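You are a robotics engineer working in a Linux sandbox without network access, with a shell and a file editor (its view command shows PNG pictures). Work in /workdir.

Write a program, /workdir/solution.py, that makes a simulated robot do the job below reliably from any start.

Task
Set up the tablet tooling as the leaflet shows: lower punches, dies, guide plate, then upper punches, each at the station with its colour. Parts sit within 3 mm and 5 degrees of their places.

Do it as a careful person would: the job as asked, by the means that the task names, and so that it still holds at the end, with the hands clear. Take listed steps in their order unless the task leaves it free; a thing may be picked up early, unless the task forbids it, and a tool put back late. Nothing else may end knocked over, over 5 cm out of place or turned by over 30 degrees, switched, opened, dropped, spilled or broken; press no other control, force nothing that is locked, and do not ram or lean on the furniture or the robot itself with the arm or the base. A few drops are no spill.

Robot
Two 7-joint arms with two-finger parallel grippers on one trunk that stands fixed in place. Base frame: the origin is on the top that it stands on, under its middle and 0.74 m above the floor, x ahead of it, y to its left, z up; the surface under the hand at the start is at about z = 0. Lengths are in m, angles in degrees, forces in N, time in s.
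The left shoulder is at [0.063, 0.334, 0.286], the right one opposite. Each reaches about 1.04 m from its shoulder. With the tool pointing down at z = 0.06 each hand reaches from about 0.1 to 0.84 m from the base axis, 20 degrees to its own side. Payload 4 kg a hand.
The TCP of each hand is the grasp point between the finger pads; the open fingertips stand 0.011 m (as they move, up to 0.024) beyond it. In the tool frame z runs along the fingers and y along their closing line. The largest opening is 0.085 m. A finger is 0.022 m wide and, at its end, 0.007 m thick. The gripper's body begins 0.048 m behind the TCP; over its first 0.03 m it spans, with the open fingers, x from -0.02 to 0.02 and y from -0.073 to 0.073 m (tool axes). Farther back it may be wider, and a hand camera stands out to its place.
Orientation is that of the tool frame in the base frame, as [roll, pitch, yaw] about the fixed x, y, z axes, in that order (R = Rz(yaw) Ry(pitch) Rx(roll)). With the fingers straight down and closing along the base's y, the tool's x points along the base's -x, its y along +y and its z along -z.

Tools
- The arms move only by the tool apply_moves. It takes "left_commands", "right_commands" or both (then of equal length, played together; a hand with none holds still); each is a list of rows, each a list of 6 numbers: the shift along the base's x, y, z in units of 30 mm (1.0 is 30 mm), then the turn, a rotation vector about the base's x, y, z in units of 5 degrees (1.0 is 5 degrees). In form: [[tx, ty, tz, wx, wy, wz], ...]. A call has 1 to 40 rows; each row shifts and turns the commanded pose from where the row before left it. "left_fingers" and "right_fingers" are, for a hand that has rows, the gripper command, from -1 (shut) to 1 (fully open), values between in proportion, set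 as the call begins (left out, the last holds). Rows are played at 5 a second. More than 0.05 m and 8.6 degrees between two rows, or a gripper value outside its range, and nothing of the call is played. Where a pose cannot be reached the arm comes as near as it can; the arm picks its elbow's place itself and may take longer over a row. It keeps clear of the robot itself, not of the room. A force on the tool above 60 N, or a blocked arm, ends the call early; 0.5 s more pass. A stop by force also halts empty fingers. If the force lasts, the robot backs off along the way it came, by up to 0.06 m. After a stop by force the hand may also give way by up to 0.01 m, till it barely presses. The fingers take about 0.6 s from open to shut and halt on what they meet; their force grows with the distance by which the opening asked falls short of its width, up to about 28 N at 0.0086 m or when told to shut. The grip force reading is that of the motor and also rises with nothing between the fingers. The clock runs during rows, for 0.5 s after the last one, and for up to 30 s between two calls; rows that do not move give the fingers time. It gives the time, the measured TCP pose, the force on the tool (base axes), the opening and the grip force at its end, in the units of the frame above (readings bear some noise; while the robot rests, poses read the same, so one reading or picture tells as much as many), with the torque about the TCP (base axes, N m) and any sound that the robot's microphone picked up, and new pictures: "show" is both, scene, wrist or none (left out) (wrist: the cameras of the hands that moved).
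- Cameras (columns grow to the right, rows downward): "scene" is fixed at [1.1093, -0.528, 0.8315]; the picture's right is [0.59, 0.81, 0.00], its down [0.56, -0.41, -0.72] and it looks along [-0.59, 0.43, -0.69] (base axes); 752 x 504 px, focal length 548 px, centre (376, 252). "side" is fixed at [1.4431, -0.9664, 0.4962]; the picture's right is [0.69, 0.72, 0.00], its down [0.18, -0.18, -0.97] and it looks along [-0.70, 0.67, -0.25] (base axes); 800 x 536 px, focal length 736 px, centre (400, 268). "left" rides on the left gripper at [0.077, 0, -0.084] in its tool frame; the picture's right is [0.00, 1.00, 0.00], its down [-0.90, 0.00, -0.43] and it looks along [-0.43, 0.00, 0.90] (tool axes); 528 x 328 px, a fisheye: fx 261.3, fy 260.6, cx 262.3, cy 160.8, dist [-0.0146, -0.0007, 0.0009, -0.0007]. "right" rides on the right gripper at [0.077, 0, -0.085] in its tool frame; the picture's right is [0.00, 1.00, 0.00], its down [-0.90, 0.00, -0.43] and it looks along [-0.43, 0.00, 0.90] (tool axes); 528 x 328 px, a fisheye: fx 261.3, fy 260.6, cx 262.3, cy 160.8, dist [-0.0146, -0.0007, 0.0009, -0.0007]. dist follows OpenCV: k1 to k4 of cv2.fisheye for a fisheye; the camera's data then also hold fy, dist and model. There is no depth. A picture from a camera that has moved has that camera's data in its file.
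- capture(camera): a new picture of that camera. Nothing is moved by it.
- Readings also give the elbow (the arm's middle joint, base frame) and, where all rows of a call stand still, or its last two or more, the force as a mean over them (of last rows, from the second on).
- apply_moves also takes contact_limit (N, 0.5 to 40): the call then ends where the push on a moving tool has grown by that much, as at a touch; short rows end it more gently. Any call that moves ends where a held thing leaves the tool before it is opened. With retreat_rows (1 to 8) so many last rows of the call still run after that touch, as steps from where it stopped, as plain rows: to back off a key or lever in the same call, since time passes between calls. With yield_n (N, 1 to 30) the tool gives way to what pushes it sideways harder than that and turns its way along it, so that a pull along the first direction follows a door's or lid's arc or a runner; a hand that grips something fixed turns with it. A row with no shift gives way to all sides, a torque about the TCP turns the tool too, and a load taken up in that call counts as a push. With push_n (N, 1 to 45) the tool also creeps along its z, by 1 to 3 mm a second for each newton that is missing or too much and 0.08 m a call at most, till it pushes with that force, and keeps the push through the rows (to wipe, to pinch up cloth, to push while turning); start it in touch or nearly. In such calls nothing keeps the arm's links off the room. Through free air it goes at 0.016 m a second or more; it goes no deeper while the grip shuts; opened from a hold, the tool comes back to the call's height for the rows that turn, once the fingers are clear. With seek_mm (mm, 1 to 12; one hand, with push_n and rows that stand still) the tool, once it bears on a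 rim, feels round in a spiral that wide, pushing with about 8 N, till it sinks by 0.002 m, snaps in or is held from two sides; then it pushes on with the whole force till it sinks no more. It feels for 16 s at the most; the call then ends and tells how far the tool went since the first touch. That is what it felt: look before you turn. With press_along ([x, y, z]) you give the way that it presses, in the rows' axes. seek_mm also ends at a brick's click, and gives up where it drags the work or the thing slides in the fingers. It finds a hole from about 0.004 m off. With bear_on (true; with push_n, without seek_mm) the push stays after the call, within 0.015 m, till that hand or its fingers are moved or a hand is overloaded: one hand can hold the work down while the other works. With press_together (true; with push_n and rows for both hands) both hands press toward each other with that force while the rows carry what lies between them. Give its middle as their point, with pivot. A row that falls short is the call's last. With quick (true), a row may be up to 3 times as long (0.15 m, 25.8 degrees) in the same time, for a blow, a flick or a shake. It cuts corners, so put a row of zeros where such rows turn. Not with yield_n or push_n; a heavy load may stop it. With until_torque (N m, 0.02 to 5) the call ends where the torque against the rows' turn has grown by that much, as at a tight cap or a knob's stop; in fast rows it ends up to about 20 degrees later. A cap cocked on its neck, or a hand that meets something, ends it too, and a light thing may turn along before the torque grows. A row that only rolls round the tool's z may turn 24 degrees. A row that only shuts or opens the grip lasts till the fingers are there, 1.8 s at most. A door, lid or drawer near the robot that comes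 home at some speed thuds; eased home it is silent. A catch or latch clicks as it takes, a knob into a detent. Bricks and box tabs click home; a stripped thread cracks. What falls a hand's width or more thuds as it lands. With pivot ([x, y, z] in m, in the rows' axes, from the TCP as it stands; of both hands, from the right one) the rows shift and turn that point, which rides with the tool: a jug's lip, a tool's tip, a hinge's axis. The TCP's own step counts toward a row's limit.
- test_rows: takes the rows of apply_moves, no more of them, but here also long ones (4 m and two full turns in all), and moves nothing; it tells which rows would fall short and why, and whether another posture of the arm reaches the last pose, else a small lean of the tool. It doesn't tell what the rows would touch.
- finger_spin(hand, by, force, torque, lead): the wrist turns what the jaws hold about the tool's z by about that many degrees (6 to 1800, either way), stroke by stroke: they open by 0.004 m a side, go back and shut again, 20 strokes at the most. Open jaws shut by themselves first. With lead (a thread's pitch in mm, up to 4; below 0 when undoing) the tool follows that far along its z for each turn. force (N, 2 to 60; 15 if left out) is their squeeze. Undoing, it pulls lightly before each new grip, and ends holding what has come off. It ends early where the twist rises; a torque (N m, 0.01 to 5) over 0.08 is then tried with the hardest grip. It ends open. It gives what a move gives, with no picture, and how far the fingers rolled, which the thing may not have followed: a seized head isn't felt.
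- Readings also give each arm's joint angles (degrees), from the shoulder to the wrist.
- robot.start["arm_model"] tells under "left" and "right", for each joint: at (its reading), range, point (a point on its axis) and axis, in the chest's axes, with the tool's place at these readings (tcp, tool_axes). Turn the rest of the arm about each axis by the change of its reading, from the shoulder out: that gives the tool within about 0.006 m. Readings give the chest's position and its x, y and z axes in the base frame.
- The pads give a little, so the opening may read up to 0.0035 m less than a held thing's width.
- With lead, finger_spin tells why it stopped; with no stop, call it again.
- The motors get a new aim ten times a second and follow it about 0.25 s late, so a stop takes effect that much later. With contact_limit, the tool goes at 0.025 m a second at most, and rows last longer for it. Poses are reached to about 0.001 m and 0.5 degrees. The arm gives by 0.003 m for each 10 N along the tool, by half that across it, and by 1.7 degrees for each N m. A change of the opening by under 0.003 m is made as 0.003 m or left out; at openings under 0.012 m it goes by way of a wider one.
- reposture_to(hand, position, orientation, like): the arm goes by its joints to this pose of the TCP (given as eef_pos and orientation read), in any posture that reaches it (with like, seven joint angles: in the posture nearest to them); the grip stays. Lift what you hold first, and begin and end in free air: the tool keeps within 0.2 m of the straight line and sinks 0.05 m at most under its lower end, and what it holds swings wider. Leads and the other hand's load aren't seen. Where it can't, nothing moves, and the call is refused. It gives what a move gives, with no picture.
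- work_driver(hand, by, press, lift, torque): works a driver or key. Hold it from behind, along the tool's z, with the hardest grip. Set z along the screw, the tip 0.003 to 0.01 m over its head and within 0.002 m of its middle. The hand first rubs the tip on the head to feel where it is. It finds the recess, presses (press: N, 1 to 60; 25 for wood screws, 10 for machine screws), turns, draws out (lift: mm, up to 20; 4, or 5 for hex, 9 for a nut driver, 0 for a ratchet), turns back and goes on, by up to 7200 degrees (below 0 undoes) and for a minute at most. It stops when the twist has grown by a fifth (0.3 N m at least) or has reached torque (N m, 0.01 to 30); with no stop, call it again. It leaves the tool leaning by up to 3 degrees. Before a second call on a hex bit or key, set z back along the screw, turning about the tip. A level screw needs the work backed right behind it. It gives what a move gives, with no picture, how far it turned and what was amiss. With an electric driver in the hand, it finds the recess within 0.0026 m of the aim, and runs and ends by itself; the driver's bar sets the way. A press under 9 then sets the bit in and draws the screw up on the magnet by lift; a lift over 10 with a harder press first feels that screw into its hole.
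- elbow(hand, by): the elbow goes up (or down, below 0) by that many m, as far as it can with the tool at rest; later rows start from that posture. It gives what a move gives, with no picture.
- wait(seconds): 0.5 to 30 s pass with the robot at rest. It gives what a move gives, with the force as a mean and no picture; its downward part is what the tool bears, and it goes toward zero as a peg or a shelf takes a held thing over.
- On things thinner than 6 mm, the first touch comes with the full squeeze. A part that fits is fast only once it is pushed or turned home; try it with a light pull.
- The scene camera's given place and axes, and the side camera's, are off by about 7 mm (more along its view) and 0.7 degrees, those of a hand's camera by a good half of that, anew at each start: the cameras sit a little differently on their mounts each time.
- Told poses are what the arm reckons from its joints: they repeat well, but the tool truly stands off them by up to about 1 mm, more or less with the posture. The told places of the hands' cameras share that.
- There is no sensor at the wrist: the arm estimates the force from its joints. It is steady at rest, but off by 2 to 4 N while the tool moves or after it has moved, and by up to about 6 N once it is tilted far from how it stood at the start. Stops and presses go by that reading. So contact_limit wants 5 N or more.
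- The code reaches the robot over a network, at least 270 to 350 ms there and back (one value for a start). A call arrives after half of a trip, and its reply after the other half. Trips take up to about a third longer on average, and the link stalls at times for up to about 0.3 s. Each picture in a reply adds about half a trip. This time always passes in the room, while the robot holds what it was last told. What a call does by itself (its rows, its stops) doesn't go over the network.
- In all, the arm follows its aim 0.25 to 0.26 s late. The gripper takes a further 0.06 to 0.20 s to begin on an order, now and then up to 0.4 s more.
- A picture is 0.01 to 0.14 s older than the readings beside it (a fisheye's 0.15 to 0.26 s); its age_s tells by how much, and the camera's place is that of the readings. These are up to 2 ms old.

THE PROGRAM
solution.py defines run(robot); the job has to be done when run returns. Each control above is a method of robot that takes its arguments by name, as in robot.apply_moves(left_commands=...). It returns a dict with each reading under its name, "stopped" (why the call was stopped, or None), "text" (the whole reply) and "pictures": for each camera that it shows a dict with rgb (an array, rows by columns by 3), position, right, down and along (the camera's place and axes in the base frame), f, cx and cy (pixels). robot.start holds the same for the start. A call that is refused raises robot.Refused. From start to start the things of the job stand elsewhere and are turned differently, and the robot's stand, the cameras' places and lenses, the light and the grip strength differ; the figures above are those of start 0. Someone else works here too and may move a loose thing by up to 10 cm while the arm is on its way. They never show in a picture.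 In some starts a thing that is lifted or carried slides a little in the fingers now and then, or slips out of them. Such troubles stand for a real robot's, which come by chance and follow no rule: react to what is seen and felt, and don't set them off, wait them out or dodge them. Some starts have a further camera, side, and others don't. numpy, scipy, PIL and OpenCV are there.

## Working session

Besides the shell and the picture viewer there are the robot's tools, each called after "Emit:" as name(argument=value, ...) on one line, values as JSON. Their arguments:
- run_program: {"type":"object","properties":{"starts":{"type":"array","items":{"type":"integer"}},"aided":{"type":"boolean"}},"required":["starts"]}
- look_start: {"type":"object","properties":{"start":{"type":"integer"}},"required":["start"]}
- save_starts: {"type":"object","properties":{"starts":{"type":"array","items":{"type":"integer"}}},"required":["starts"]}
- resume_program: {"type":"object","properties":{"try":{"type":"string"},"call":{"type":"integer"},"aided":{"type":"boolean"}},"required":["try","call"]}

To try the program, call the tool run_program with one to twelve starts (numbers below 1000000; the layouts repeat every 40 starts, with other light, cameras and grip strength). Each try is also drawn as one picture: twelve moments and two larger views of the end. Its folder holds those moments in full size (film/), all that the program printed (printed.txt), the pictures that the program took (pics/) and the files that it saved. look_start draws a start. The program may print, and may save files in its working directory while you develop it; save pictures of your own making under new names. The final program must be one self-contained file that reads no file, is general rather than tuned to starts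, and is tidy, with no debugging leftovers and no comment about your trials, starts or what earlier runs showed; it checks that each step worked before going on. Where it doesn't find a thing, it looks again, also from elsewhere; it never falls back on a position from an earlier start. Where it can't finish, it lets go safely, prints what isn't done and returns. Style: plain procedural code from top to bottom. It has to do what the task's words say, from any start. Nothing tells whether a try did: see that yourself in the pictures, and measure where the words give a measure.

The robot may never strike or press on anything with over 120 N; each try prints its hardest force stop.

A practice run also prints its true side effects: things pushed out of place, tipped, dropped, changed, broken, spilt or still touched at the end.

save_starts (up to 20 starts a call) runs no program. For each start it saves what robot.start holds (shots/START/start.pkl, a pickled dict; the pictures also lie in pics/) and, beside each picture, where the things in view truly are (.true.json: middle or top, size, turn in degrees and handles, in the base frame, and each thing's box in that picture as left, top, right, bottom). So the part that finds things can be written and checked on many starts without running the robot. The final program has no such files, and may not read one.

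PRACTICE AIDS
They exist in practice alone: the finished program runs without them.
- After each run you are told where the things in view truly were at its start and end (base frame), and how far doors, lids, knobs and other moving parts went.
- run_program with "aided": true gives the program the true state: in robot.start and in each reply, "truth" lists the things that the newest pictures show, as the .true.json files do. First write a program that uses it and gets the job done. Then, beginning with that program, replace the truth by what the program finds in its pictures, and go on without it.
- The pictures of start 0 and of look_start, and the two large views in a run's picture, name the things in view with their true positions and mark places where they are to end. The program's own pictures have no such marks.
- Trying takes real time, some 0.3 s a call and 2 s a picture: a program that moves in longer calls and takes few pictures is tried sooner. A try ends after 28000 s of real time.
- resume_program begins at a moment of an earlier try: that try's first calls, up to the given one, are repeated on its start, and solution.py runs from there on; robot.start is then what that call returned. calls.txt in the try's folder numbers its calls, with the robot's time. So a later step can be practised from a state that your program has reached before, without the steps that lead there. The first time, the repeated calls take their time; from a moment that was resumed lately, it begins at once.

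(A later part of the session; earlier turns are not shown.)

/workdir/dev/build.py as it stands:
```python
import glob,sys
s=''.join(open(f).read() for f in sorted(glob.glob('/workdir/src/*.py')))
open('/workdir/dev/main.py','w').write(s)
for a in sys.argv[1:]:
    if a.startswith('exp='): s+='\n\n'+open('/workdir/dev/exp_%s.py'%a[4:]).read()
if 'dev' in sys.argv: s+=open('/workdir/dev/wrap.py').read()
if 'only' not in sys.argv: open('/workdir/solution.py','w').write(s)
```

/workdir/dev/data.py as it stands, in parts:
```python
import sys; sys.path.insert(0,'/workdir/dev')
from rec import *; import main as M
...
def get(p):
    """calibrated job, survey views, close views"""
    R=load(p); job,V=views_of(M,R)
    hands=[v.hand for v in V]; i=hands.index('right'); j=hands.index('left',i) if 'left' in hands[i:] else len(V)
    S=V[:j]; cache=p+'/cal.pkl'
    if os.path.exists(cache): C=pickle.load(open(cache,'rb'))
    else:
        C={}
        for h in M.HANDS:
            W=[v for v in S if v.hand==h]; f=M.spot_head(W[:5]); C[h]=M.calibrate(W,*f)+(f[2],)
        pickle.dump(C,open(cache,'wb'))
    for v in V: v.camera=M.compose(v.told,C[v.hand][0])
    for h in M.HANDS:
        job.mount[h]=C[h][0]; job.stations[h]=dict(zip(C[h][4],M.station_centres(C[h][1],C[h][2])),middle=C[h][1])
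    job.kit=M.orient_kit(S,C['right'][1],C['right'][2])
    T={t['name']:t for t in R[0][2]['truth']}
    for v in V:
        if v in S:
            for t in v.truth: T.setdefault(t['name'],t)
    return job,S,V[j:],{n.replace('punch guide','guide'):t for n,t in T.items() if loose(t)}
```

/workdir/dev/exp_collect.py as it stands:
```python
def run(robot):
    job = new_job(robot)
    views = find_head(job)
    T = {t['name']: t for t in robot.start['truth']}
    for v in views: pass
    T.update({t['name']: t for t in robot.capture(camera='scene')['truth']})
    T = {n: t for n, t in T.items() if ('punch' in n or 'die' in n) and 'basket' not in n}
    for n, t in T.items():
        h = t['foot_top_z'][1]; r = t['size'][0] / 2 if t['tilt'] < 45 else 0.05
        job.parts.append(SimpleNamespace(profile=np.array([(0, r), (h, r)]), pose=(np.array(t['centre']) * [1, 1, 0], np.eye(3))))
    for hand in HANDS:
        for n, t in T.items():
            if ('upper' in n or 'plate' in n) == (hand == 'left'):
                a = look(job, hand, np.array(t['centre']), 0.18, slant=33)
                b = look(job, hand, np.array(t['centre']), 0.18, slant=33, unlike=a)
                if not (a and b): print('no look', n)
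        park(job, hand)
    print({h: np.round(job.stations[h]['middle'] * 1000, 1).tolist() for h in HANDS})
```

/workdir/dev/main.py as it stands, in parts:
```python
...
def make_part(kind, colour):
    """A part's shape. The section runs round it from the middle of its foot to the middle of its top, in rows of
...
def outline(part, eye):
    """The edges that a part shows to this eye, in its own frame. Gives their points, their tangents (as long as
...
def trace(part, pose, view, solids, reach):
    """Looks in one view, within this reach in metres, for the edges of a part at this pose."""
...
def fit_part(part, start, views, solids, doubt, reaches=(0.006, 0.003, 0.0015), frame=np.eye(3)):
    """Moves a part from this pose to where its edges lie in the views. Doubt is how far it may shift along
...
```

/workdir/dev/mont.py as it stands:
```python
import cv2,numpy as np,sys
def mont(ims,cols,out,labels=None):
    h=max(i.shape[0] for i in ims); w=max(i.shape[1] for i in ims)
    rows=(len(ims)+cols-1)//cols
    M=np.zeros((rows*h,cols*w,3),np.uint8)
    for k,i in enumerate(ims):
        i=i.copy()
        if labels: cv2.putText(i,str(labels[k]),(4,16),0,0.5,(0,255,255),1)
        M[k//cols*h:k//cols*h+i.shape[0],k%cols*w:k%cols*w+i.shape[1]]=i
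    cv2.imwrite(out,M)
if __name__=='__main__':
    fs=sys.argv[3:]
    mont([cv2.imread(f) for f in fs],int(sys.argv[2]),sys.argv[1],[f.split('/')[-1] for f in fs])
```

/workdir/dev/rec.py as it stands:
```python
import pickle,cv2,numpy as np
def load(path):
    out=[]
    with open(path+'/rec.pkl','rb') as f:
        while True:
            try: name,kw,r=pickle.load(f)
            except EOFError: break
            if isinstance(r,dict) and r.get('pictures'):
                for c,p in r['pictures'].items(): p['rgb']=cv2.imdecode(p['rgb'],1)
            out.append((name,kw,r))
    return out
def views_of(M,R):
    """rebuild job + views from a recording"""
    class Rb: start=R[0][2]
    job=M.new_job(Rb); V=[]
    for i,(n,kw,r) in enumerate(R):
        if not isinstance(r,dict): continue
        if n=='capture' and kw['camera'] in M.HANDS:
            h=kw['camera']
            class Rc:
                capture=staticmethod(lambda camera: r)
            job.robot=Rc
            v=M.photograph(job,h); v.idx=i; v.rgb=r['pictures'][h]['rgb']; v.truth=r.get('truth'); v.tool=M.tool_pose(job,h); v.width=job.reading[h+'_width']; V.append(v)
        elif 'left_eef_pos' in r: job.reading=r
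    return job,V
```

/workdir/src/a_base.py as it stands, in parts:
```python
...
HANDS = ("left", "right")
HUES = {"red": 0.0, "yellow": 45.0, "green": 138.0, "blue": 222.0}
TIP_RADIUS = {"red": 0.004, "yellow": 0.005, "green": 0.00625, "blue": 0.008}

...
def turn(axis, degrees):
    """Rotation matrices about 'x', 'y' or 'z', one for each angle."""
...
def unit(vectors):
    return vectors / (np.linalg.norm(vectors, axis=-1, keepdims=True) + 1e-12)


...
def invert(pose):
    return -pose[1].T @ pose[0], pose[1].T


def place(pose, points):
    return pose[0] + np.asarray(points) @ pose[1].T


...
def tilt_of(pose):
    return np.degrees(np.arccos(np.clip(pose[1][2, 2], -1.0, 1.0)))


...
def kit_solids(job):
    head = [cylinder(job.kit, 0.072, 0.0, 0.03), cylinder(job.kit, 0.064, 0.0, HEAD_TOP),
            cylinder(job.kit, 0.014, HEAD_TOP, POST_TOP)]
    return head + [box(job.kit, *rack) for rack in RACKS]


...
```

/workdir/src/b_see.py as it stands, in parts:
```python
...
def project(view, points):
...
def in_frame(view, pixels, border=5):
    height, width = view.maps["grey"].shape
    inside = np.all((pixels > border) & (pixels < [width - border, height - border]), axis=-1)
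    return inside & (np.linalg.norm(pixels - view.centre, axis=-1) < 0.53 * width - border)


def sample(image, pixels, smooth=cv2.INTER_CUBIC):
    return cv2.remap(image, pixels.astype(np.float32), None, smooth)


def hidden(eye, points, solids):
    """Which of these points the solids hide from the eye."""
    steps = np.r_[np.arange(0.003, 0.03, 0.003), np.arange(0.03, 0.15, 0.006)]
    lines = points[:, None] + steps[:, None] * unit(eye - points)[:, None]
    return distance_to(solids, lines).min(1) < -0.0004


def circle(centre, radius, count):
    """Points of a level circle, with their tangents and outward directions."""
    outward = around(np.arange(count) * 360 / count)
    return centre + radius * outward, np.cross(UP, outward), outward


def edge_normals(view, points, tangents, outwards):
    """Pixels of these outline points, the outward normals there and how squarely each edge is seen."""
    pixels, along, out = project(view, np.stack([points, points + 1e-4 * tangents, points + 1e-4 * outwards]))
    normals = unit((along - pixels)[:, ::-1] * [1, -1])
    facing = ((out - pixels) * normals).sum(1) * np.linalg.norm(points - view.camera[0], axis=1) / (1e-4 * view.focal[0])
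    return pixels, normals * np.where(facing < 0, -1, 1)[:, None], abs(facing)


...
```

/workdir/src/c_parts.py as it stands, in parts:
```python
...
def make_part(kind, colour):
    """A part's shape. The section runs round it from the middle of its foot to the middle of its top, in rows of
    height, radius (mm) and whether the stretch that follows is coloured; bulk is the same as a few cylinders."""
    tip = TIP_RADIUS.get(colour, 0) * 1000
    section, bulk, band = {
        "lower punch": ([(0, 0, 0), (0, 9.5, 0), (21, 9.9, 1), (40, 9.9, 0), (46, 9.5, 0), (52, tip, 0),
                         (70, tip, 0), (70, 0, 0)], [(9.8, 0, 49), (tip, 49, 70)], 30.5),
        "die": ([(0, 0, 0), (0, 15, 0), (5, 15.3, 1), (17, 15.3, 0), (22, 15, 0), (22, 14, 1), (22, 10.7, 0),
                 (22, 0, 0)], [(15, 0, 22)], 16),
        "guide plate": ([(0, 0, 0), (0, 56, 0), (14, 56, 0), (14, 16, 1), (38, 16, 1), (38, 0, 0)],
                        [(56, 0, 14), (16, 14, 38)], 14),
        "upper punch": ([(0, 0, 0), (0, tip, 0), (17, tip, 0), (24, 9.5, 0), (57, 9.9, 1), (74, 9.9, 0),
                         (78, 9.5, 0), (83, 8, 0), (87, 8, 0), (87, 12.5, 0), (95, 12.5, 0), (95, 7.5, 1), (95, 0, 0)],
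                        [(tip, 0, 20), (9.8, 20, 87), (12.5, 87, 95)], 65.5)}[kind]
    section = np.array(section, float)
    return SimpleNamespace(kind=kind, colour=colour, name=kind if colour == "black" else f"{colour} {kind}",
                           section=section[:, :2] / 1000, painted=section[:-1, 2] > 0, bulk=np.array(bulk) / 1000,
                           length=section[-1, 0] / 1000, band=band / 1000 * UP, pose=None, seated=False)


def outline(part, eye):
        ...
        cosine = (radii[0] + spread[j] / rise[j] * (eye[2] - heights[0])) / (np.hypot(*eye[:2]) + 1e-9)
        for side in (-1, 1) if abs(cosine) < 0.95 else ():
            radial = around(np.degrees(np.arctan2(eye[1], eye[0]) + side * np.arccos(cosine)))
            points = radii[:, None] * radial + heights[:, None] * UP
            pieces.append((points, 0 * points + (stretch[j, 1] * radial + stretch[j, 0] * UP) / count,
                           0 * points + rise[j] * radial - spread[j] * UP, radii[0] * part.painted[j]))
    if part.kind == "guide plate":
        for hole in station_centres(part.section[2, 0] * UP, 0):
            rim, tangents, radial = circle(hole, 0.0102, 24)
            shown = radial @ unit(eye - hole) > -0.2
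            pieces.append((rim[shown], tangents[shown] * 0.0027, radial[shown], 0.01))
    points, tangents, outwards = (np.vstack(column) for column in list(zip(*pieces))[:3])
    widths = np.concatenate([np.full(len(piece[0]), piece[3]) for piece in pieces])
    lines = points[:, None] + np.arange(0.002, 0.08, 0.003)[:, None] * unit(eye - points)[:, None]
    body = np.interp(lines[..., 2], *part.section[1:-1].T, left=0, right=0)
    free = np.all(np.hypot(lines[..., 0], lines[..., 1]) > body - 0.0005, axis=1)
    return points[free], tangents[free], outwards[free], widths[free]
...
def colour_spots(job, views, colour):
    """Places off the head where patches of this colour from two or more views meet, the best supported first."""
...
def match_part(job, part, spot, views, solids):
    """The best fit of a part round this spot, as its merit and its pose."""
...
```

```bash
cd /workdir/dev && python3 - <<'EOF'
s=open('data.py').read()
s=s.replace("""    for v in V:
        if v in S:
            for t in v.truth: T.setdefault(t['name'],t)""","""    for v in S:
        for t in v.truth: T.setdefault(t['name'],t)""")
s=s.replace("import sys; sys.path","import os; os.environ['OMP_NUM_THREADS']=os.environ['OPENBLAS_NUM_THREADS']='1'\nimport sys; sys.path")
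open('data.py','w').write(s)
EOF
python3 t_spots.py ../runs/008_start1
```

```text
../runs/008_start1
 plate 0.69 [-59. -35.  -5.] 0 13.0 0 2.9s
  red 9 0.1s
   red lower punch 0     [ 594 -175   33] | low 0.59 (0.52 0.70 177) e[-0.  -0.5 -2.4] t0 | die 0.34 (0.34 0.34 145) | upp 0.24 (0.18 0.31 99) 1.5s
   red die 0             [ 475 -102   15] | low 0.22 (0.26 0.17 346) | die 0.76 (0.78 0.73 881) e[-0.3 -0.5 -1. ] t1 | upp 0.19 (0.24 0.11 369) 1.5s
   -                     [305 144  45] | low 0.21 (0.17 0.27 279) | die - | upp - 0.1s
   red upper punch 87    [430 429  30] | low 0.51 (0.50 0.54 244) | die 0.29 (0.23 0.38 272) | upp 0.58 (0.58 0.58 233) e[-0.2 -1.5  0.7] t90 2.5s
   -                     [300 -14  48] | low 0.16 (0.04 0.35 289) | die - | upp - 0.1s
   -                     [290   2  57] | low - | die - | upp 0.31 (0.25 0.40 400) 0.1s
   -                     [308 135  36] | low 0.29 (0.26 0.34 308) | die 0.22 (0.17 0.30 344) | upp 0.27 (0.23 0.33 318) 2.3s
   -                     [292 -12  57] | low - | die - | upp 0.21 (0.13 0.33 383) 0.1s
   -                     [ 277 -126   48] | low 0.18 (0.03 0.40 200) | die - | upp - 0.1s
  yellow 9 0.1s
   yellow lower punch 0  [656 -22  30] | low 0.66 (0.63 0.71 302) e[-0.3 -0.5 -1. ] t1 | die 0.24 (0.24 0.25 354) | upp 0.22 (0.26 0.15 334) 2.0s
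   yellow upper punch 0  [432 374  69] | low - | die - | upp 0.61 (0.65 0.55 485) e[-0.  -1.8 -0.2] t1 0.1s
   yellow upper punch 0  [432 373 105] | low - | die - | upp 0.53 (0.56 0.49 496) e[ 0.  -1.7 -0.4] t1 0.1s
   -                     [299  27  51] | low - | die - | upp 0.25 (0.17 0.38 464) 0.1s
   yellow die 25         [ 505 -267   12] | low 0.21 (0.24 0.18 328) | die 0.43 (0.51 0.31 677) e[-0.3 -1.1 -2.3] t24 | upp 0.18 (0.16 0.22 365) 2.4s
   -                     [306 187  42] | low 0.30 (0.25 0.38 313) | die 0.29 (0.20 0.42 359) | upp 0.33 (0.29 0.40 287) 1.8s
   -                     [ 306 -102   36] | low 0.21 (0.11 0.36 279) | die 0.22 (0.07 0.45 338) | upp 0.18 (0.06 0.36 351) 2.7s
   -                     [310 195  33] | low 0.22 (0.16 0.31 301) | die 0.23 (0.11 0.42 395) | upp 0.21 (0.13 0.32 345) 2.8s
   -                     [914 345  51] | low - | die - | upp 0.09 (0.05 0.14 283) 0.2s
  green 5 0.0s
   green upper punch 0   [511 275  69] | low - | die - | upp 0.51 (0.51 0.52 521) e[-0.8 -1.2 -0.1] t0 0.2s
   green upper punch 0   [509 278 105] | low - | die - | upp 0.51 (0.51 0.52 512) e[-0.8 -1.3 -0.3] t0 0.2s
   green die 0           [462 -21  15] | low 0.22 (0.28 0.14 346) | die 0.46 (0.49 0.40 834) e[ 1.8  2.4 -2.5] t16 | upp 0.23 (0.30 0.13 332) 3.0s
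   green lower punch 0   [ 593 -305   27] | low 0.42 (0.31 0.58 265) e[-0.5 -0.3 -1.4] t2 | die 0.19 (0.18 0.21 316) | upp 0.19 (0.19 0.19 257) 2.1s
   -                     [463 187  30] | low 0.08 (0.02 0.18 234) | die 0.12 (0.10 0.14 314) | upp 0.06 (0.08 0.03 246) 2.4s
  blue 7 0.0s
   blue die 0            [ 507 -163    9] | low 0.20 (0.25 0.13 352) | die 0.70 (0.71 0.68 943) e[-0.1 -0.4 -1.6] t0 | upp 0.20 (0.20 0.20 338) 2.7s
   blue lower punch 0    [658 -98  30] | low 0.47 (0.45 0.50 302) e[-0.3 -0.4 -0.4] t1 | die 0.20 (0.19 0.23 365) | upp 0.24 (0.19 0.31 346) 2.7s
   blue upper punch 0    [556 421  66] | low - | die - | upp 0.64 (0.69 0.57 589) e[-0.3 -0.9 -0. ] t1 0.2s
   blue upper punch 0    [556 420 105] | low - | die - | upp 0.65 (0.69 0.58 589) e[-0.3 -0.9 -0. ] t1 0.2s
   -                     [459  69  39] | low 0.11 (0.09 0.14 300) | die 0.14 (0.05 0.27 327) | upp 0.07 (0.07 0.07 346) 1.8s
   -                     [499 203  42] | low 0.07 (0.03 0.13 178) | die 0.15 (0.14 0.15 201) | upp 0.06 (0.03 0.11 226) 1.6s
   -                     [462  65  84] | low - | die - | upp 0.14 (0.09 0.21 506) 0.1s
```

```bash
cd /workdir/dev && cat > t_dims.py <<'EOF'
from data import *
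import collections
G=collections.defaultdict(list); E=collections.defaultdict(list)
for p in sorted(glob.glob('../runs/008_*')):
    job,S,C,T=get(p); solids=M.kit_solids(job); k=0
    names=[n for h in M.HANDS for n in T if ('upper' in n or 'plate' in n)==(h=='left')]
    for n in names:
        t=T[n]; kind=n if 'plate' in n else n.split(' ',1)[1]; part=M.make_part(kind,'black' if 'plate' in n else n.split()[0])
        c=np.array(t['centre']); hand='left' if ('upper' in n or 'plate' in n) else 'right'
        W=[v for v in M.views_of(c,[v for v in C if v.hand==hand],3) if any(x['name'].endswith(n) and x['centre']==t['centre'] for x in v.truth)]
        if t['tilt']>1 or len(W)<2: continue
        pose=(np.r_[c[:2],t['foot_top_z'][0]],M.turn('z',t['yaw']+(45 if 'plate' in n else 0)))
        pose,sh=M.fit_part(part,pose,W,solids,(.002,.002,1e-5,.01,.01,3),(.003,.002))
        E[kind].append(np.r_[(pose[0]-c)[:2]*1e3,sh[:2]])
        for v in W:
            tr=M.trace(part,pose,v,solids,0.003); eye=v.camera[0]
            local,tan,out,wd=M.outline(part,M.place(M.invert(pose),eye)); pts=M.place(pose,local)
            px,nn,fac=M.edge_normals(v,pts,M.unit(tan@pose[1].T),out@pose[1].T)
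            mm=tr.offsets/(v.focal[0]/np.linalg.norm(pts-eye,axis=1))/np.maximum(fac,.05)*1e3
            for i in np.flatnonzero(tr.found&(fac>0.3)):
                z=local[i,2]*1e3; r=np.hypot(*local[i,:2])*1e3; tipz=(kind=='lower punch' and z>46.1) or (kind=='upper punch' and z<23.9)
                if abs(tan[i,2])<1e-9: key=('rim z%.1f r%s out(%+.0f z)'%(z,'hole' if 'plate' in n and 20<r<52 else '%.1f'%r,out[i,2]))
                else: key='side %.0f'%(part.section[np.searchsorted(part.section[:,0],local[i,2])-1,0]*1e3)
                G[kind,key+(' C' if wd[i] else ' m')+(' '+part.colour if tipz or (kind=='die' and r<12) else '')].append(mm[i])
for k in sorted(G):
    if len(G[k])>25: print(k,len(G[k]),np.percentile(G[k],[25,50,75]))
for k in E: print(k,np.mean(E[k],0),np.std(E[k],0))
EOF
python3 t_dims.py
```

```text
('die', 'rim z0.0 r15.0 out(-1 z) m') 274 [-6.66 -5.28 -0.02]
('die', 'rim z17.0 r15.3 out(+1 z) C') 720 [-0.87 -0.3   0.31]
('die', 'rim z22.0 r10.7 out(+0 z) C blue') 696 [-0.08  0.17  0.4 ]
('die', 'rim z22.0 r10.7 out(+0 z) C green') 718 [-0.18  0.11  0.38]
('die', 'rim z22.0 r10.7 out(+0 z) C red') 699 [-0.01  0.25  0.49]
('die', 'rim z22.0 r10.7 out(+0 z) C yellow') 463 [0.15 0.47 0.74]
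('die', 'rim z22.0 r14.0 out(-0 z) C') 2989 [-0.95 -0.65 -0.36]
('die', 'rim z22.0 r15.0 out(-0 z) m') 1701 [-1.07 -0.66 -0.27]
('die', 'rim z5.0 r15.3 out(-1 z) C') 671 [-1.26 -0.77 -0.28]
('die', 'side 0 m') 296 [-1.87 -0.75 -0.14]
('die', 'side 17 m') 427 [-0.68 -0.31  0.01]
('die', 'side 5 C') 756 [-2.58 -0.74  0.43]
('guide plate', 'rim z0.0 r56.0 out(-1 z) m') 30 [-1.78 -0.14  1.41]
('guide plate', 'rim z14.0 r16.0 out(-1 z) C') 149 [-2.61 -1.69 -1.21]
('guide plate', 'rim z14.0 r56.0 out(-0 z) m') 1016 [0.03 0.51 1.07]
('guide plate', 'rim z14.0 rhole out(+0 z) C') 1070 [-1.21 -0.67 -0.26]
('guide plate', 'rim z38.0 r16.0 out(-0 z) C') 313 [-2.36 -1.4  -0.56]
('guide plate', 'side 0 m') 179 [-0.32  0.04  0.44]
('guide plate', 'side 14 C') 375 [-0.81 -0.31  0.14]
('lower punch', 'rim z0.0 r9.5 out(-1 z) m') 135 [-1.39 -0.1   2.  ]
('lower punch', 'rim z21.0 r9.9 out(-1 z) C') 324 [-1.79 -0.67  0.06]
('lower punch', 'rim z40.0 r9.9 out(+1 z) C') 445 [-0.39  0.31  1.23]
('lower punch', 'rim z46.0 r9.5 out(-1 z) m') 307 [-1.77 -0.84 -0.11]
('lower punch', 'rim z70.0 r4.0 out(-0 z) m red') 218 [-1.09 -0.77 -0.13]
('lower punch', 'rim z70.0 r5.0 out(-0 z) m yellow') 238 [-1.15 -0.63 -0.1 ]
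('lower punch', 'rim z70.0 r6.2 out(-0 z) m green') 211 [-1.6  -1.03 -0.43]
('lower punch', 'rim z70.0 r8.0 out(-0 z) m blue') 217 [-1.05 -0.51  0.04]
('lower punch', 'side 0 m') 947 [-1.28 -0.52 -0.11]
('lower punch', 'side 21 C') 825 [-0.22  0.13  0.43]
('lower punch', 'side 40 m') 497 [-0.45 -0.21  0.03]
('lower punch', 'side 46 m blue') 59 [-0.52 -0.06  0.39]
('lower punch', 'side 46 m green') 48 [-1.41 -0.69 -0.22]
('lower punch', 'side 52 m blue') 261 [-0.93 -0.19  0.1 ]
('lower punch', 'side 52 m green') 304 [-1.05 -0.47 -0.07]
('lower punch', 'side 52 m red') 368 [-0.64 -0.19  0.14]
('lower punch', 'side 52 m yellow') 343 [-0.95 -0.36  0.08]
('upper punch', 'rim z0.0 r6.2 out(-1 z) m green') 37 [-1.23 -0.64  0.18]
('upper punch', 'rim z0.0 r8.0 out(-1 z) m blue') 47 [-1.22 -0.9   0.22]
('upper punch', 'rim z24.0 r9.5 out(-1 z) m') 40 [-1.33 -0.23  1.01]
('upper punch', 'rim z57.0 r9.9 out(-1 z) C') 501 [-2.06 -1.46 -0.72]
('upper punch', 'rim z74.0 r9.9 out(+1 z) C') 533 [-0.04  0.59  1.3 ]
('upper punch', 'rim z87.0 r12.5 out(-1 z) m') 535 [-2.81 -1.2  -0.08]
('upper punch', 'rim z95.0 r12.5 out(-0 z) m') 1187 [-1.55 -0.92 -0.37]
('upper punch', 'rim z95.0 r7.5 out(-0 z) C') 1741 [-0.98 -0.56 -0.17]
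('upper punch', 'side 0 m blue') 127 [-0.93  0.03  0.49]
('upper punch', 'side 0 m green') 68 [-1.37 -0.13  0.86]
('upper punch', 'side 0 m yellow') 30 [-1.52 -0.12  0.94]
('upper punch', 'side 17 m blue') 51 [-0.62  0.03  0.61]
('upper punch', 'side 24 m') 1401 [-0.85 -0.29  0.29]
('upper punch', 'side 57 C') 699 [-0.53 -0.15  0.34]
('upper punch', 'side 74 m') 182 [-0.75 -0.17  0.17]
('upper punch', 'side 87 m') 491 [-1.17 -0.26  0.05]
upper punch [-0.26 -0.21  0.66  0.5 ] [0.7  0.57 0.08 0.06]
guide plate [0.04 0.72 0.58 0.63] [0.81 0.66 0.08 0.12]
lower punch [ 0.2  -0.21  0.65  0.55] [0.74 0.65 0.11 0.11]
die [ 0.3  -0.28  0.76  0.51] [0.92 0.64 0.06 0.09]
```

```bash
cd /workdir && python3 - <<'EOF'
p='/workdir/src/c_parts.py'; s=open(p).read()
old=s[s.index('        "lower punch": (['):s.index("    section = np.array(section, float)")]
new='''        "lower punch": ([(0, 0, 0), (0, 9.2, 0), (21.8, 9.9, 1), (40.2, 9.9, 0), (45.5, 9.3, 0), (52, tip, 0),
                         (70, tip - 0.6, 0), (70, 0, 0)], [(9.8, 0, 49), (tip, 49, 70)], 31),
        "die": ([(0, 0, 0), (0, 14.6, 0), (5.7, 15, 1), (16.6, 15, 0), (22, 14.4, 0), (22, 13.4, 1), (22, 10.5, 0),
                 (22, 0, 0)], [(15, 0, 22)], 16),
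        "guide plate": ([(0, 0, 0), (0, 56, 0), (15, 56, 0), (15, 16, 1), (38, 15, 1), (38, 0, 0)],
                        [(56, 0, 15), (16, 15, 38)], 15),
        "upper punch": ([(0, 0, 0), (0, tip - 0.4, 0), (17, tip, 0), (24, 9.2, 0), (58.4, 9.7, 1), (74.6, 9.7, 0),
                         (78, 9.4, 0), (83, 8, 0), (88, 8, 0), (88, 12.5, 0), (95, 11.7, 0), (95, 7, 1), (95, 0, 0)],
                        [(tip, 0, 20), (9.8, 20, 87), (12.5, 87, 95)], 66.5)}[kind]
'''
s=s.replace(old,new).replace("circle(hole, 0.0102, 24)","circle(hole, 0.01, 24)")
open(p,'w').write(s)
p='/workdir/src/a_base.py'; s=open(p).read()
s=s.replace('"green": 0.00625','"green": 0.006'); open(p,'w').write(s)
EOF
python3 dev/build.py only; cd dev; python3 t_dims.py | grep -v " m"
cat > t_draw.py <<'EOF'
from data import *
from mont import mont
def draw(part,pose,v,solids,size=330,half=0.06):
    tr=M.trace(part,pose,v,solids,0.002); c=M.place(pose,part.length/2*M.UP); u=M.project(v,c)
    k=size/2/(half*v.focal[0]/np.linalg.norm(c-v.camera[0])); A=np.array([[k,0,size/2-k*u[0]],[0,k,size/2-k*u[1]]])
    im=cv2.warpAffine(np.ascontiguousarray(v.rgb[...,::-1]),A,(size,size),flags=cv2.INTER_CUBIC)
    px=M.project(v,M.place(pose,tr.local))
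    for q,l,f,o,col in zip(px,tr.length,tr.found,tr.offsets,tr.coloured):
        if l>0: cv2.circle(im,tuple(np.round((k*q+A[:,2])*4).astype(int)),5,((0,255,0) if col else (255,255,0)) if f and abs(o)<1.2*tr.slack else (255,0,255),-1,cv2.LINE_AA,2)
    return im
if __name__=='__main__':
    job,S,C,T=get(sys.argv[1]); solids=M.kit_solids(job); ims=[]
    for n,t in T.items():
        if not any(a in n for a in sys.argv[2:]): continue
        kind=n if 'plate' in n else n.split(' ',1)[1]; part=M.make_part(kind,'black' if 'plate' in n else n.split()[0])
        c=np.array(t['centre']); hand='left' if ('upper' in n or 'plate' in n) else 'right'
        W=M.views_of(c,[v for v in C if v.hand==hand],2)+M.views_of(c,[v for v in S if v.hand==hand],4)
        if 'plate' in n: pose,sh=M.fit_part(part,(c-0.019*M.UP,M.turn('z',t['yaw']+45)),W,solids,(.005,)*3+(5,)*3)
        else:
            spots=M.colour_spots(job,S,part.colour); s=min(spots,key=lambda s:np.linalg.norm(s-c)); m,pose,sh=M.match_part(job,part,s,W,solids)
        print(n,np.array(sh),(M.place(pose,part.length/2*M.UP)-c)*1e3,M.tilt_of(pose),t['tilt'])
        ims+=[draw(part,pose,v,solids,half=0.035 if kind=='die' else 0.065) for v in W]+[ims[-1]*0]*(6-len(W)) if len(W)<6 else [draw(part,pose,v,solids,half=0.035 if kind=='die' else 0.065) for v in W]
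    mont(ims,6,'../v/s.png')
EOF
python3 t_draw.py ../runs/008_start1 "green die" "yellow die" "green lower" "red upper" plate
```

```text
('die', 'rim z16.6 r15.0 out(+1 z) C') 725 [-1.   -0.38  0.17]
('die', 'rim z22.0 r10.5 out(+0 z) C blue') 696 [-0.29 -0.02  0.18]
('die', 'rim z22.0 r10.5 out(+0 z) C green') 719 [-0.35 -0.07  0.17]
('die', 'rim z22.0 r10.5 out(+0 z) C red') 699 [-0.19  0.05  0.3 ]
('die', 'rim z22.0 r10.5 out(+0 z) C yellow') 452 [-0.04  0.28  0.55]
('die', 'rim z22.0 r13.4 out(-0 z) C') 2976 [-0.35 -0.06  0.2 ]
('die', 'rim z5.7 r15.0 out(-1 z) C') 685 [-0.03  0.48  0.97]
('die', 'side 6 C') 645 [-2.5  -1.67  0.69]
('guide plate', 'rim z15.0 r16.0 out(-1 z) C') 174 [-2.16 -1.38 -0.93]
('guide plate', 'rim z15.0 rhole out(+0 z) C') 1116 [-0.85 -0.44 -0.08]
('guide plate', 'rim z38.0 r15.0 out(-0 z) C') 285 [-1.03 -0.26  0.29]
('guide plate', 'side 15 C') 336 [-0.18  0.14  0.5 ]
('lower punch', 'rim z21.8 r9.9 out(-1 z) C') 327 [-1.08  0.    0.74]
('lower punch', 'rim z40.2 r9.9 out(+1 z) C') 447 [-0.49  0.21  1.03]
('lower punch', 'side 22 C') 827 [-0.2   0.15  0.44]
('upper punch', 'rim z58.4 r9.7 out(-1 z) C') 515 [-0.62 -0.08  0.55]
('upper punch', 'rim z74.6 r9.7 out(+1 z) C') 527 [-0.61 -0.06  0.55]
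('upper punch', 'rim z95.0 r7.0 out(-0 z) C') 1660 [-0.42 -0.06  0.27]
('upper punch', 'side 58 C') 664 [-0.34  0.06  0.54]
upper punch [-0.14 -0.17  0.76  0.59] [0.6  0.55 0.07 0.07]
guide plate [0.02 0.38 0.72 0.69] [0.55 0.49 0.08 0.09]
lower punch [ 0.21 -0.19  0.66  0.6 ] [0.74 0.67 0.1  0.1 ]
die [ 0.33 -0.28  0.83  0.57] [0.93 0.63 0.07 0.07]
red upper punch [  0.68   0.65 397.86] [ 0.04 -0.57  0.67] 87.73385848817101 87
yellow die [   0.73    0.4  1132.83] [-0.28 -0.98 -2.05] 24.834490342724063 25
green lower punch [  0.46   0.64 434.76] [-0.32 -0.75 -1.18] 1.114138906994983 0
green die [   0.73    0.44 1348.51] [ 0.32  0.82 -2.2 ] 5.894729843412468 0
guide plate [   0.69    0.68 1569.16] [-0.6  -0.77  1.62] 0.08238702504004917 0
```

View /workdir/v/s.png

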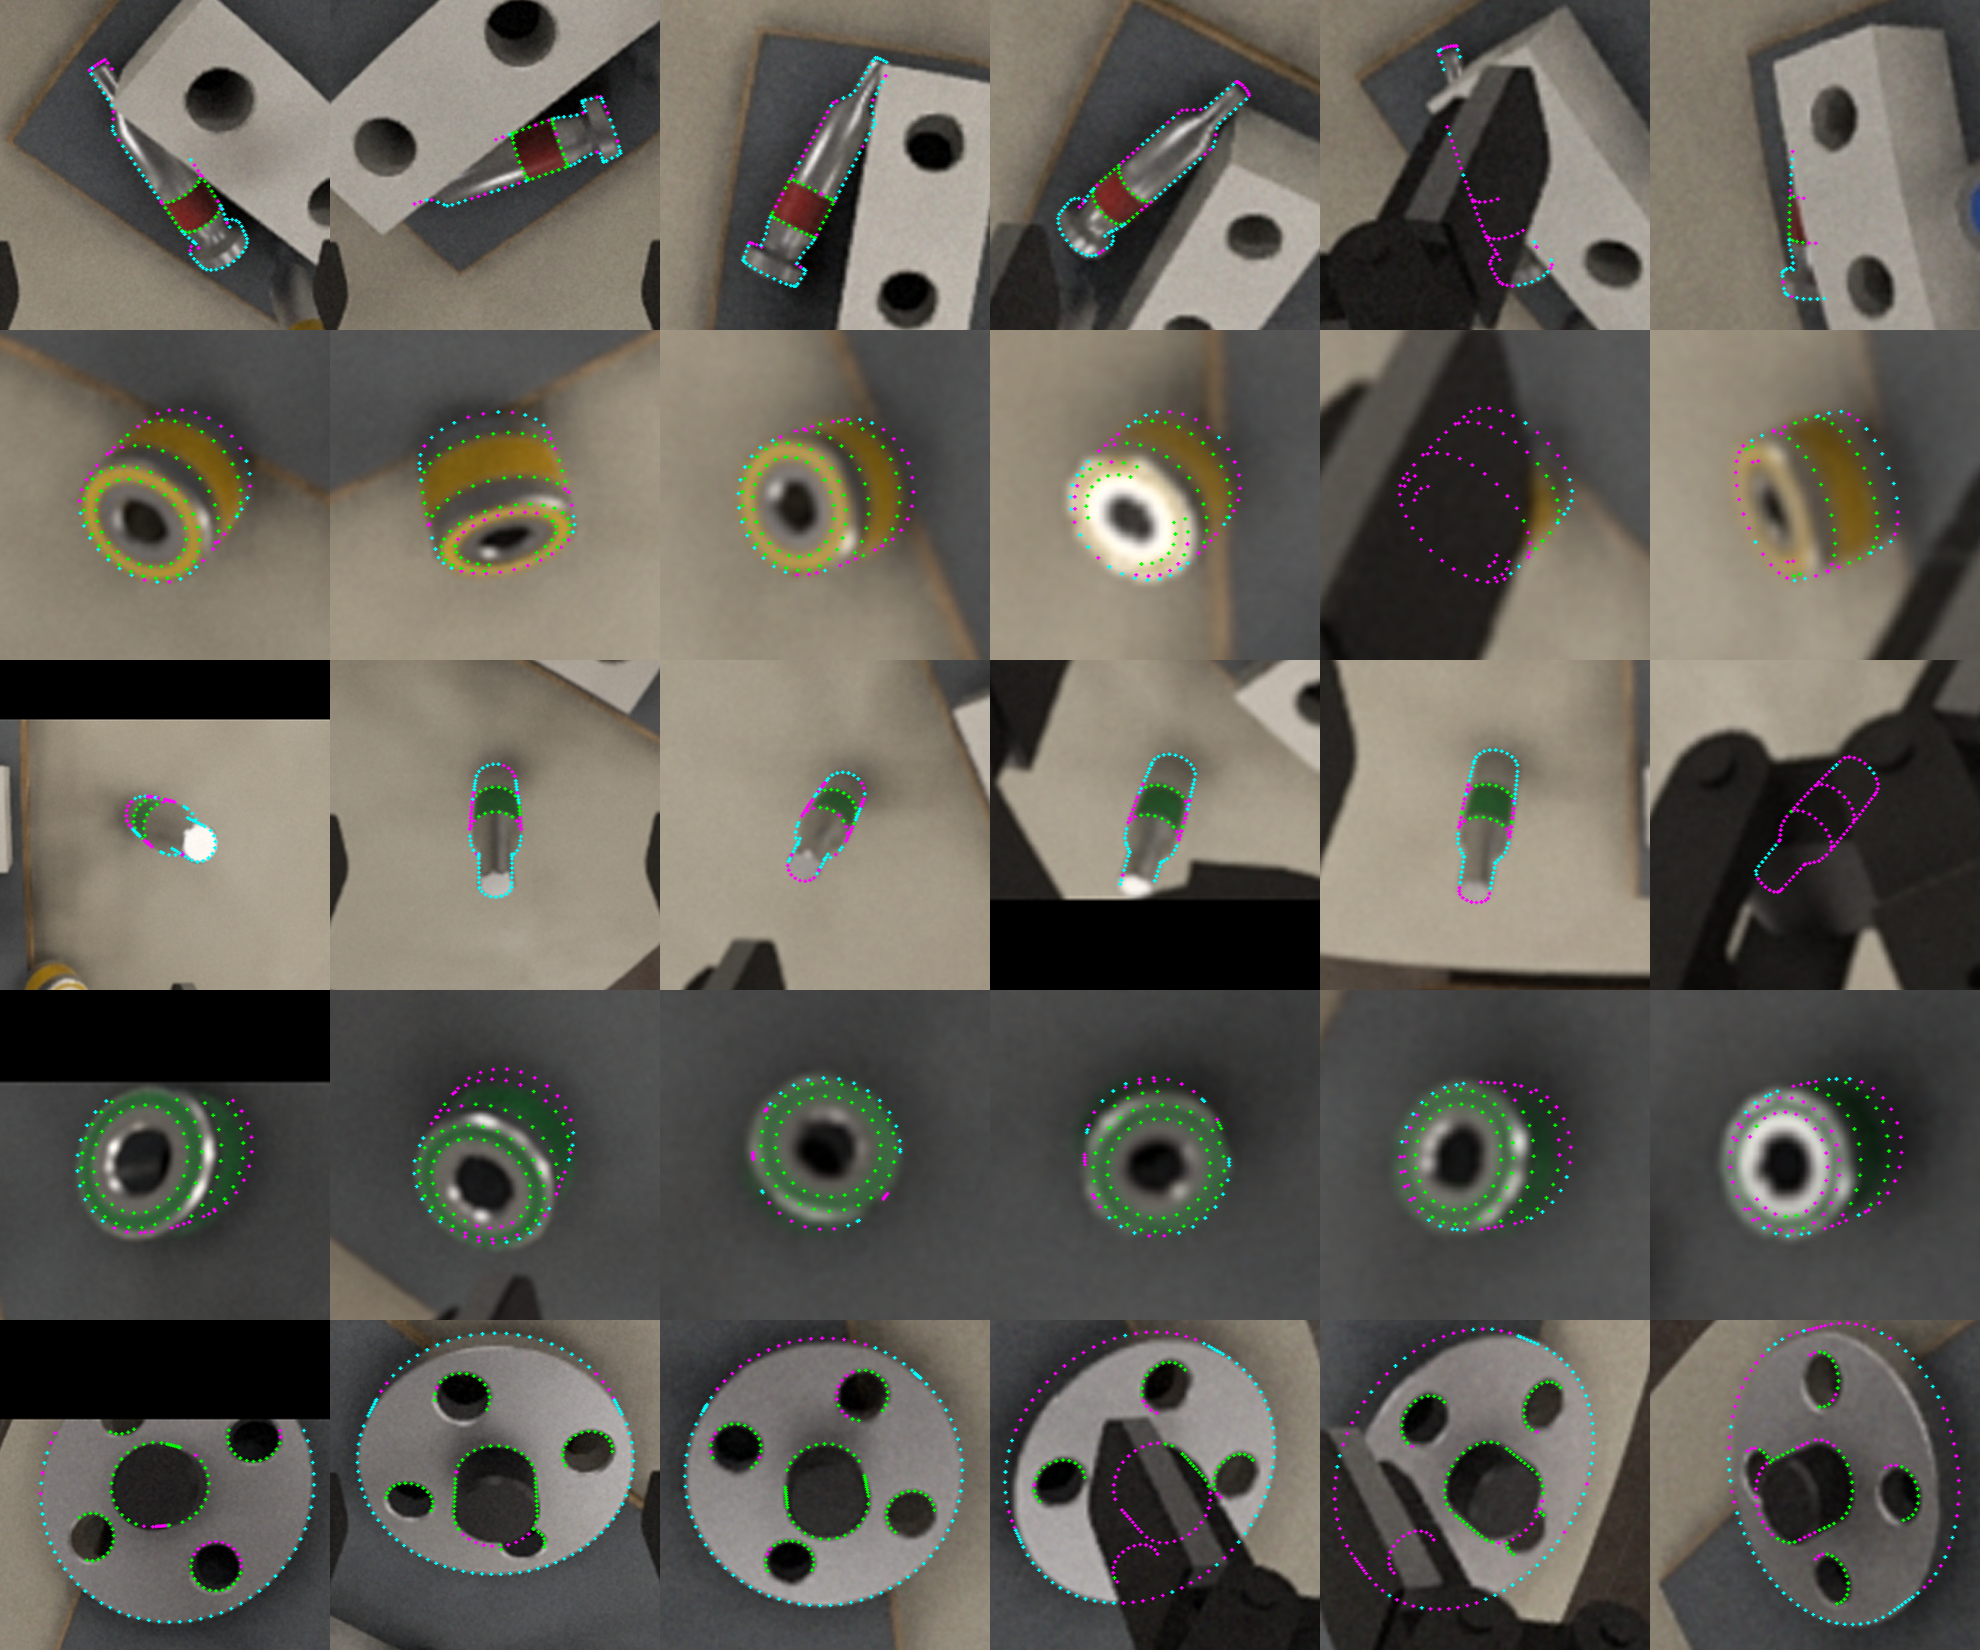

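```bash
cd /workdir && python3 - <<'EOF'
p='/workdir/src/b_see.py'; s=open(p).read()
old=s[s.index("def hidden(eye, points, solids):"):s.index("def circle(centre")]
new='''def hidden(eye, points, solids):
    """Which of these points the solids hide from the eye."""
    if not solids:
        return np.zeros(len(points), bool)
    centres, axes, halves, is_round = (np.array(column) for column in zip(*solids))
    halves = halves[:, None] - 0.0005
    origins, ways = (eye - centres)[:, None] @ axes, (points - eye) @ axes + 1e-12
    enter = ((-np.sign(ways) * halves - origins) / ways).max(2)
    leave = ((np.sign(ways) * halves - origins) / ways).min(2)
    squared = (ways[..., :2] ** 2).sum(2)
    closest = -(origins * ways)[..., :2].sum(2) / squared
    chord = np.sqrt((closest ** 2 - ((origins[..., :2] ** 2).sum(2) - halves[..., 0] ** 2) / squared).clip(0))
    enter[is_round] = np.maximum(enter, closest - chord)[is_round]
    leave[is_round] = np.minimum(leave, closest + chord)[is_round]
    return np.any(np.maximum(enter, 0) < np.minimum(leave, 1), axis=0)


'''
s=s.replace(old,new); open(p,'w').write(s)
EOF
python3 dev/build.py only; cd dev; cat > t_rack.py <<'EOF'
from data import *
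from mont import mont
# mean rectified pictures at rack-top heights in the kit frame
def rectify(job,views,z,xr,yr,ppm=4):
    Y,X=np.meshgrid(np.arange(yr[0],yr[1],1/ppm),np.arange(xr[0],xr[1],1/ppm))
    P=M.place(job.kit,np.stack([X*1e-3,Y*1e-3,0*X+z],-1)); acc=0;cnt=0
    for v in views:
        u=M.project(v,P); ok=M.in_frame(v,u)&(np.linalg.norm(P-v.camera[0],axis=-1)<0.33)
        sub=P[::8,::8]; h=M.hidden(v.camera[0],sub.reshape(-1,3),v.near).reshape(sub.shape[:2]); ok&=~cv2.resize(h.astype(np.uint8),ok.shape[::-1]).astype(bool)
        acc=acc+M.sample(v.rgb.astype(np.float32),u)*ok[...,None]; cnt=cnt+ok
    return acc,cnt
jobs=[(-0.0,(-85,5),(120,390),[.053,.055,.057]),(0,(35,125),(-400,-130),[.035,.040,.045,.05])]
A={}
for p in sorted(glob.glob('../runs/008_*')):
    job,S,C,T=get(p)
    for k,(_,xr,yr,zs) in enumerate(jobs):
        for z in zs:
            a,c=rectify(job,[v for v in S+C if v.hand==M.HANDS[k]],z,xr,yr); o=A.get((k,z),(0,0)); A[k,z]=(o[0]+a,o[1]+c)
ims=[];lab=[]
for (k,z),(a,c) in A.items():
    im=np.clip(a/np.maximum(c,1)[...,None]*1.2,0,255).astype(np.uint8)[...,::-1].copy(); _,xr,yr,_=jobs[k]
    for t in range(-400,400,10):
        if yr[0]<t<yr[1]: cv2.line(im,((t-yr[0])*4,0),((t-yr[0])*4,12),(0,255,0)); cv2.putText(im,str(t),((t-yr[0])*4-14,24),0,.33,(0,255,0))
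        if xr[0]<t<xr[1]: cv2.line(im,(0,(t-xr[0])*4),(12,(t-xr[0])*4),(0,255,0)); cv2.putText(im,str(t),(14,(t-xr[0])*4+4),0,.33,(0,255,0))
    ims.append(im); lab.append(str(z))
    g=(a/np.maximum(c,1)[...,None]).mean(2)
    for ax,r in ((1,xr),(0,yr)):
        pr=(g[:,200:-200] if ax==1 else g[120:240]).mean(ax); d=pr[2:]-pr[:-2]
        n=len(d)//5 if ax==0 else len(d)//2
        print(k,z,'xy'[1-ax],r[0]+(np.argmax(d[:n])+1)/4,'%.1f'%d[:n].max(),r[0]+(len(d)-n+np.argmin(d[-n:])+1)/4,'%.1f'%d[-n:].min())
mont(ims,2,'../v/s.png',lab)
EOF
python3 t_rack.py
```

```text
0 0.053 x -63.0 11.5 -17.75 -9.5
0 0.053 y 145.0 9.1 359.25 -10.4
0 0.055 x -62.5 14.7 -18.0 -12.5
0 0.055 y 145.5 13.7 359.0 -12.8
0 0.057 x -62.0 13.3 -18.25 -11.1
0 0.057 y 146.0 10.7 358.5 -10.2
1 0.035 x 60.5 4.3 101.25 -3.7
1 0.035 y -369.0 2.8 -178.75 -4.5
1 0.04 x 62.25 3.4 100.75 -2.4
1 0.04 y -367.25 1.9 -179.0 -3.2
1 0.045 x 63.75 2.7 105.75 -1.4
1 0.045 y -365.5 1.4 -179.25 -2.6
1 0.05 x 65.5 2.5 98.0 -1.7
1 0.05 y -372.25 1.5 -169.75 -2.1
```

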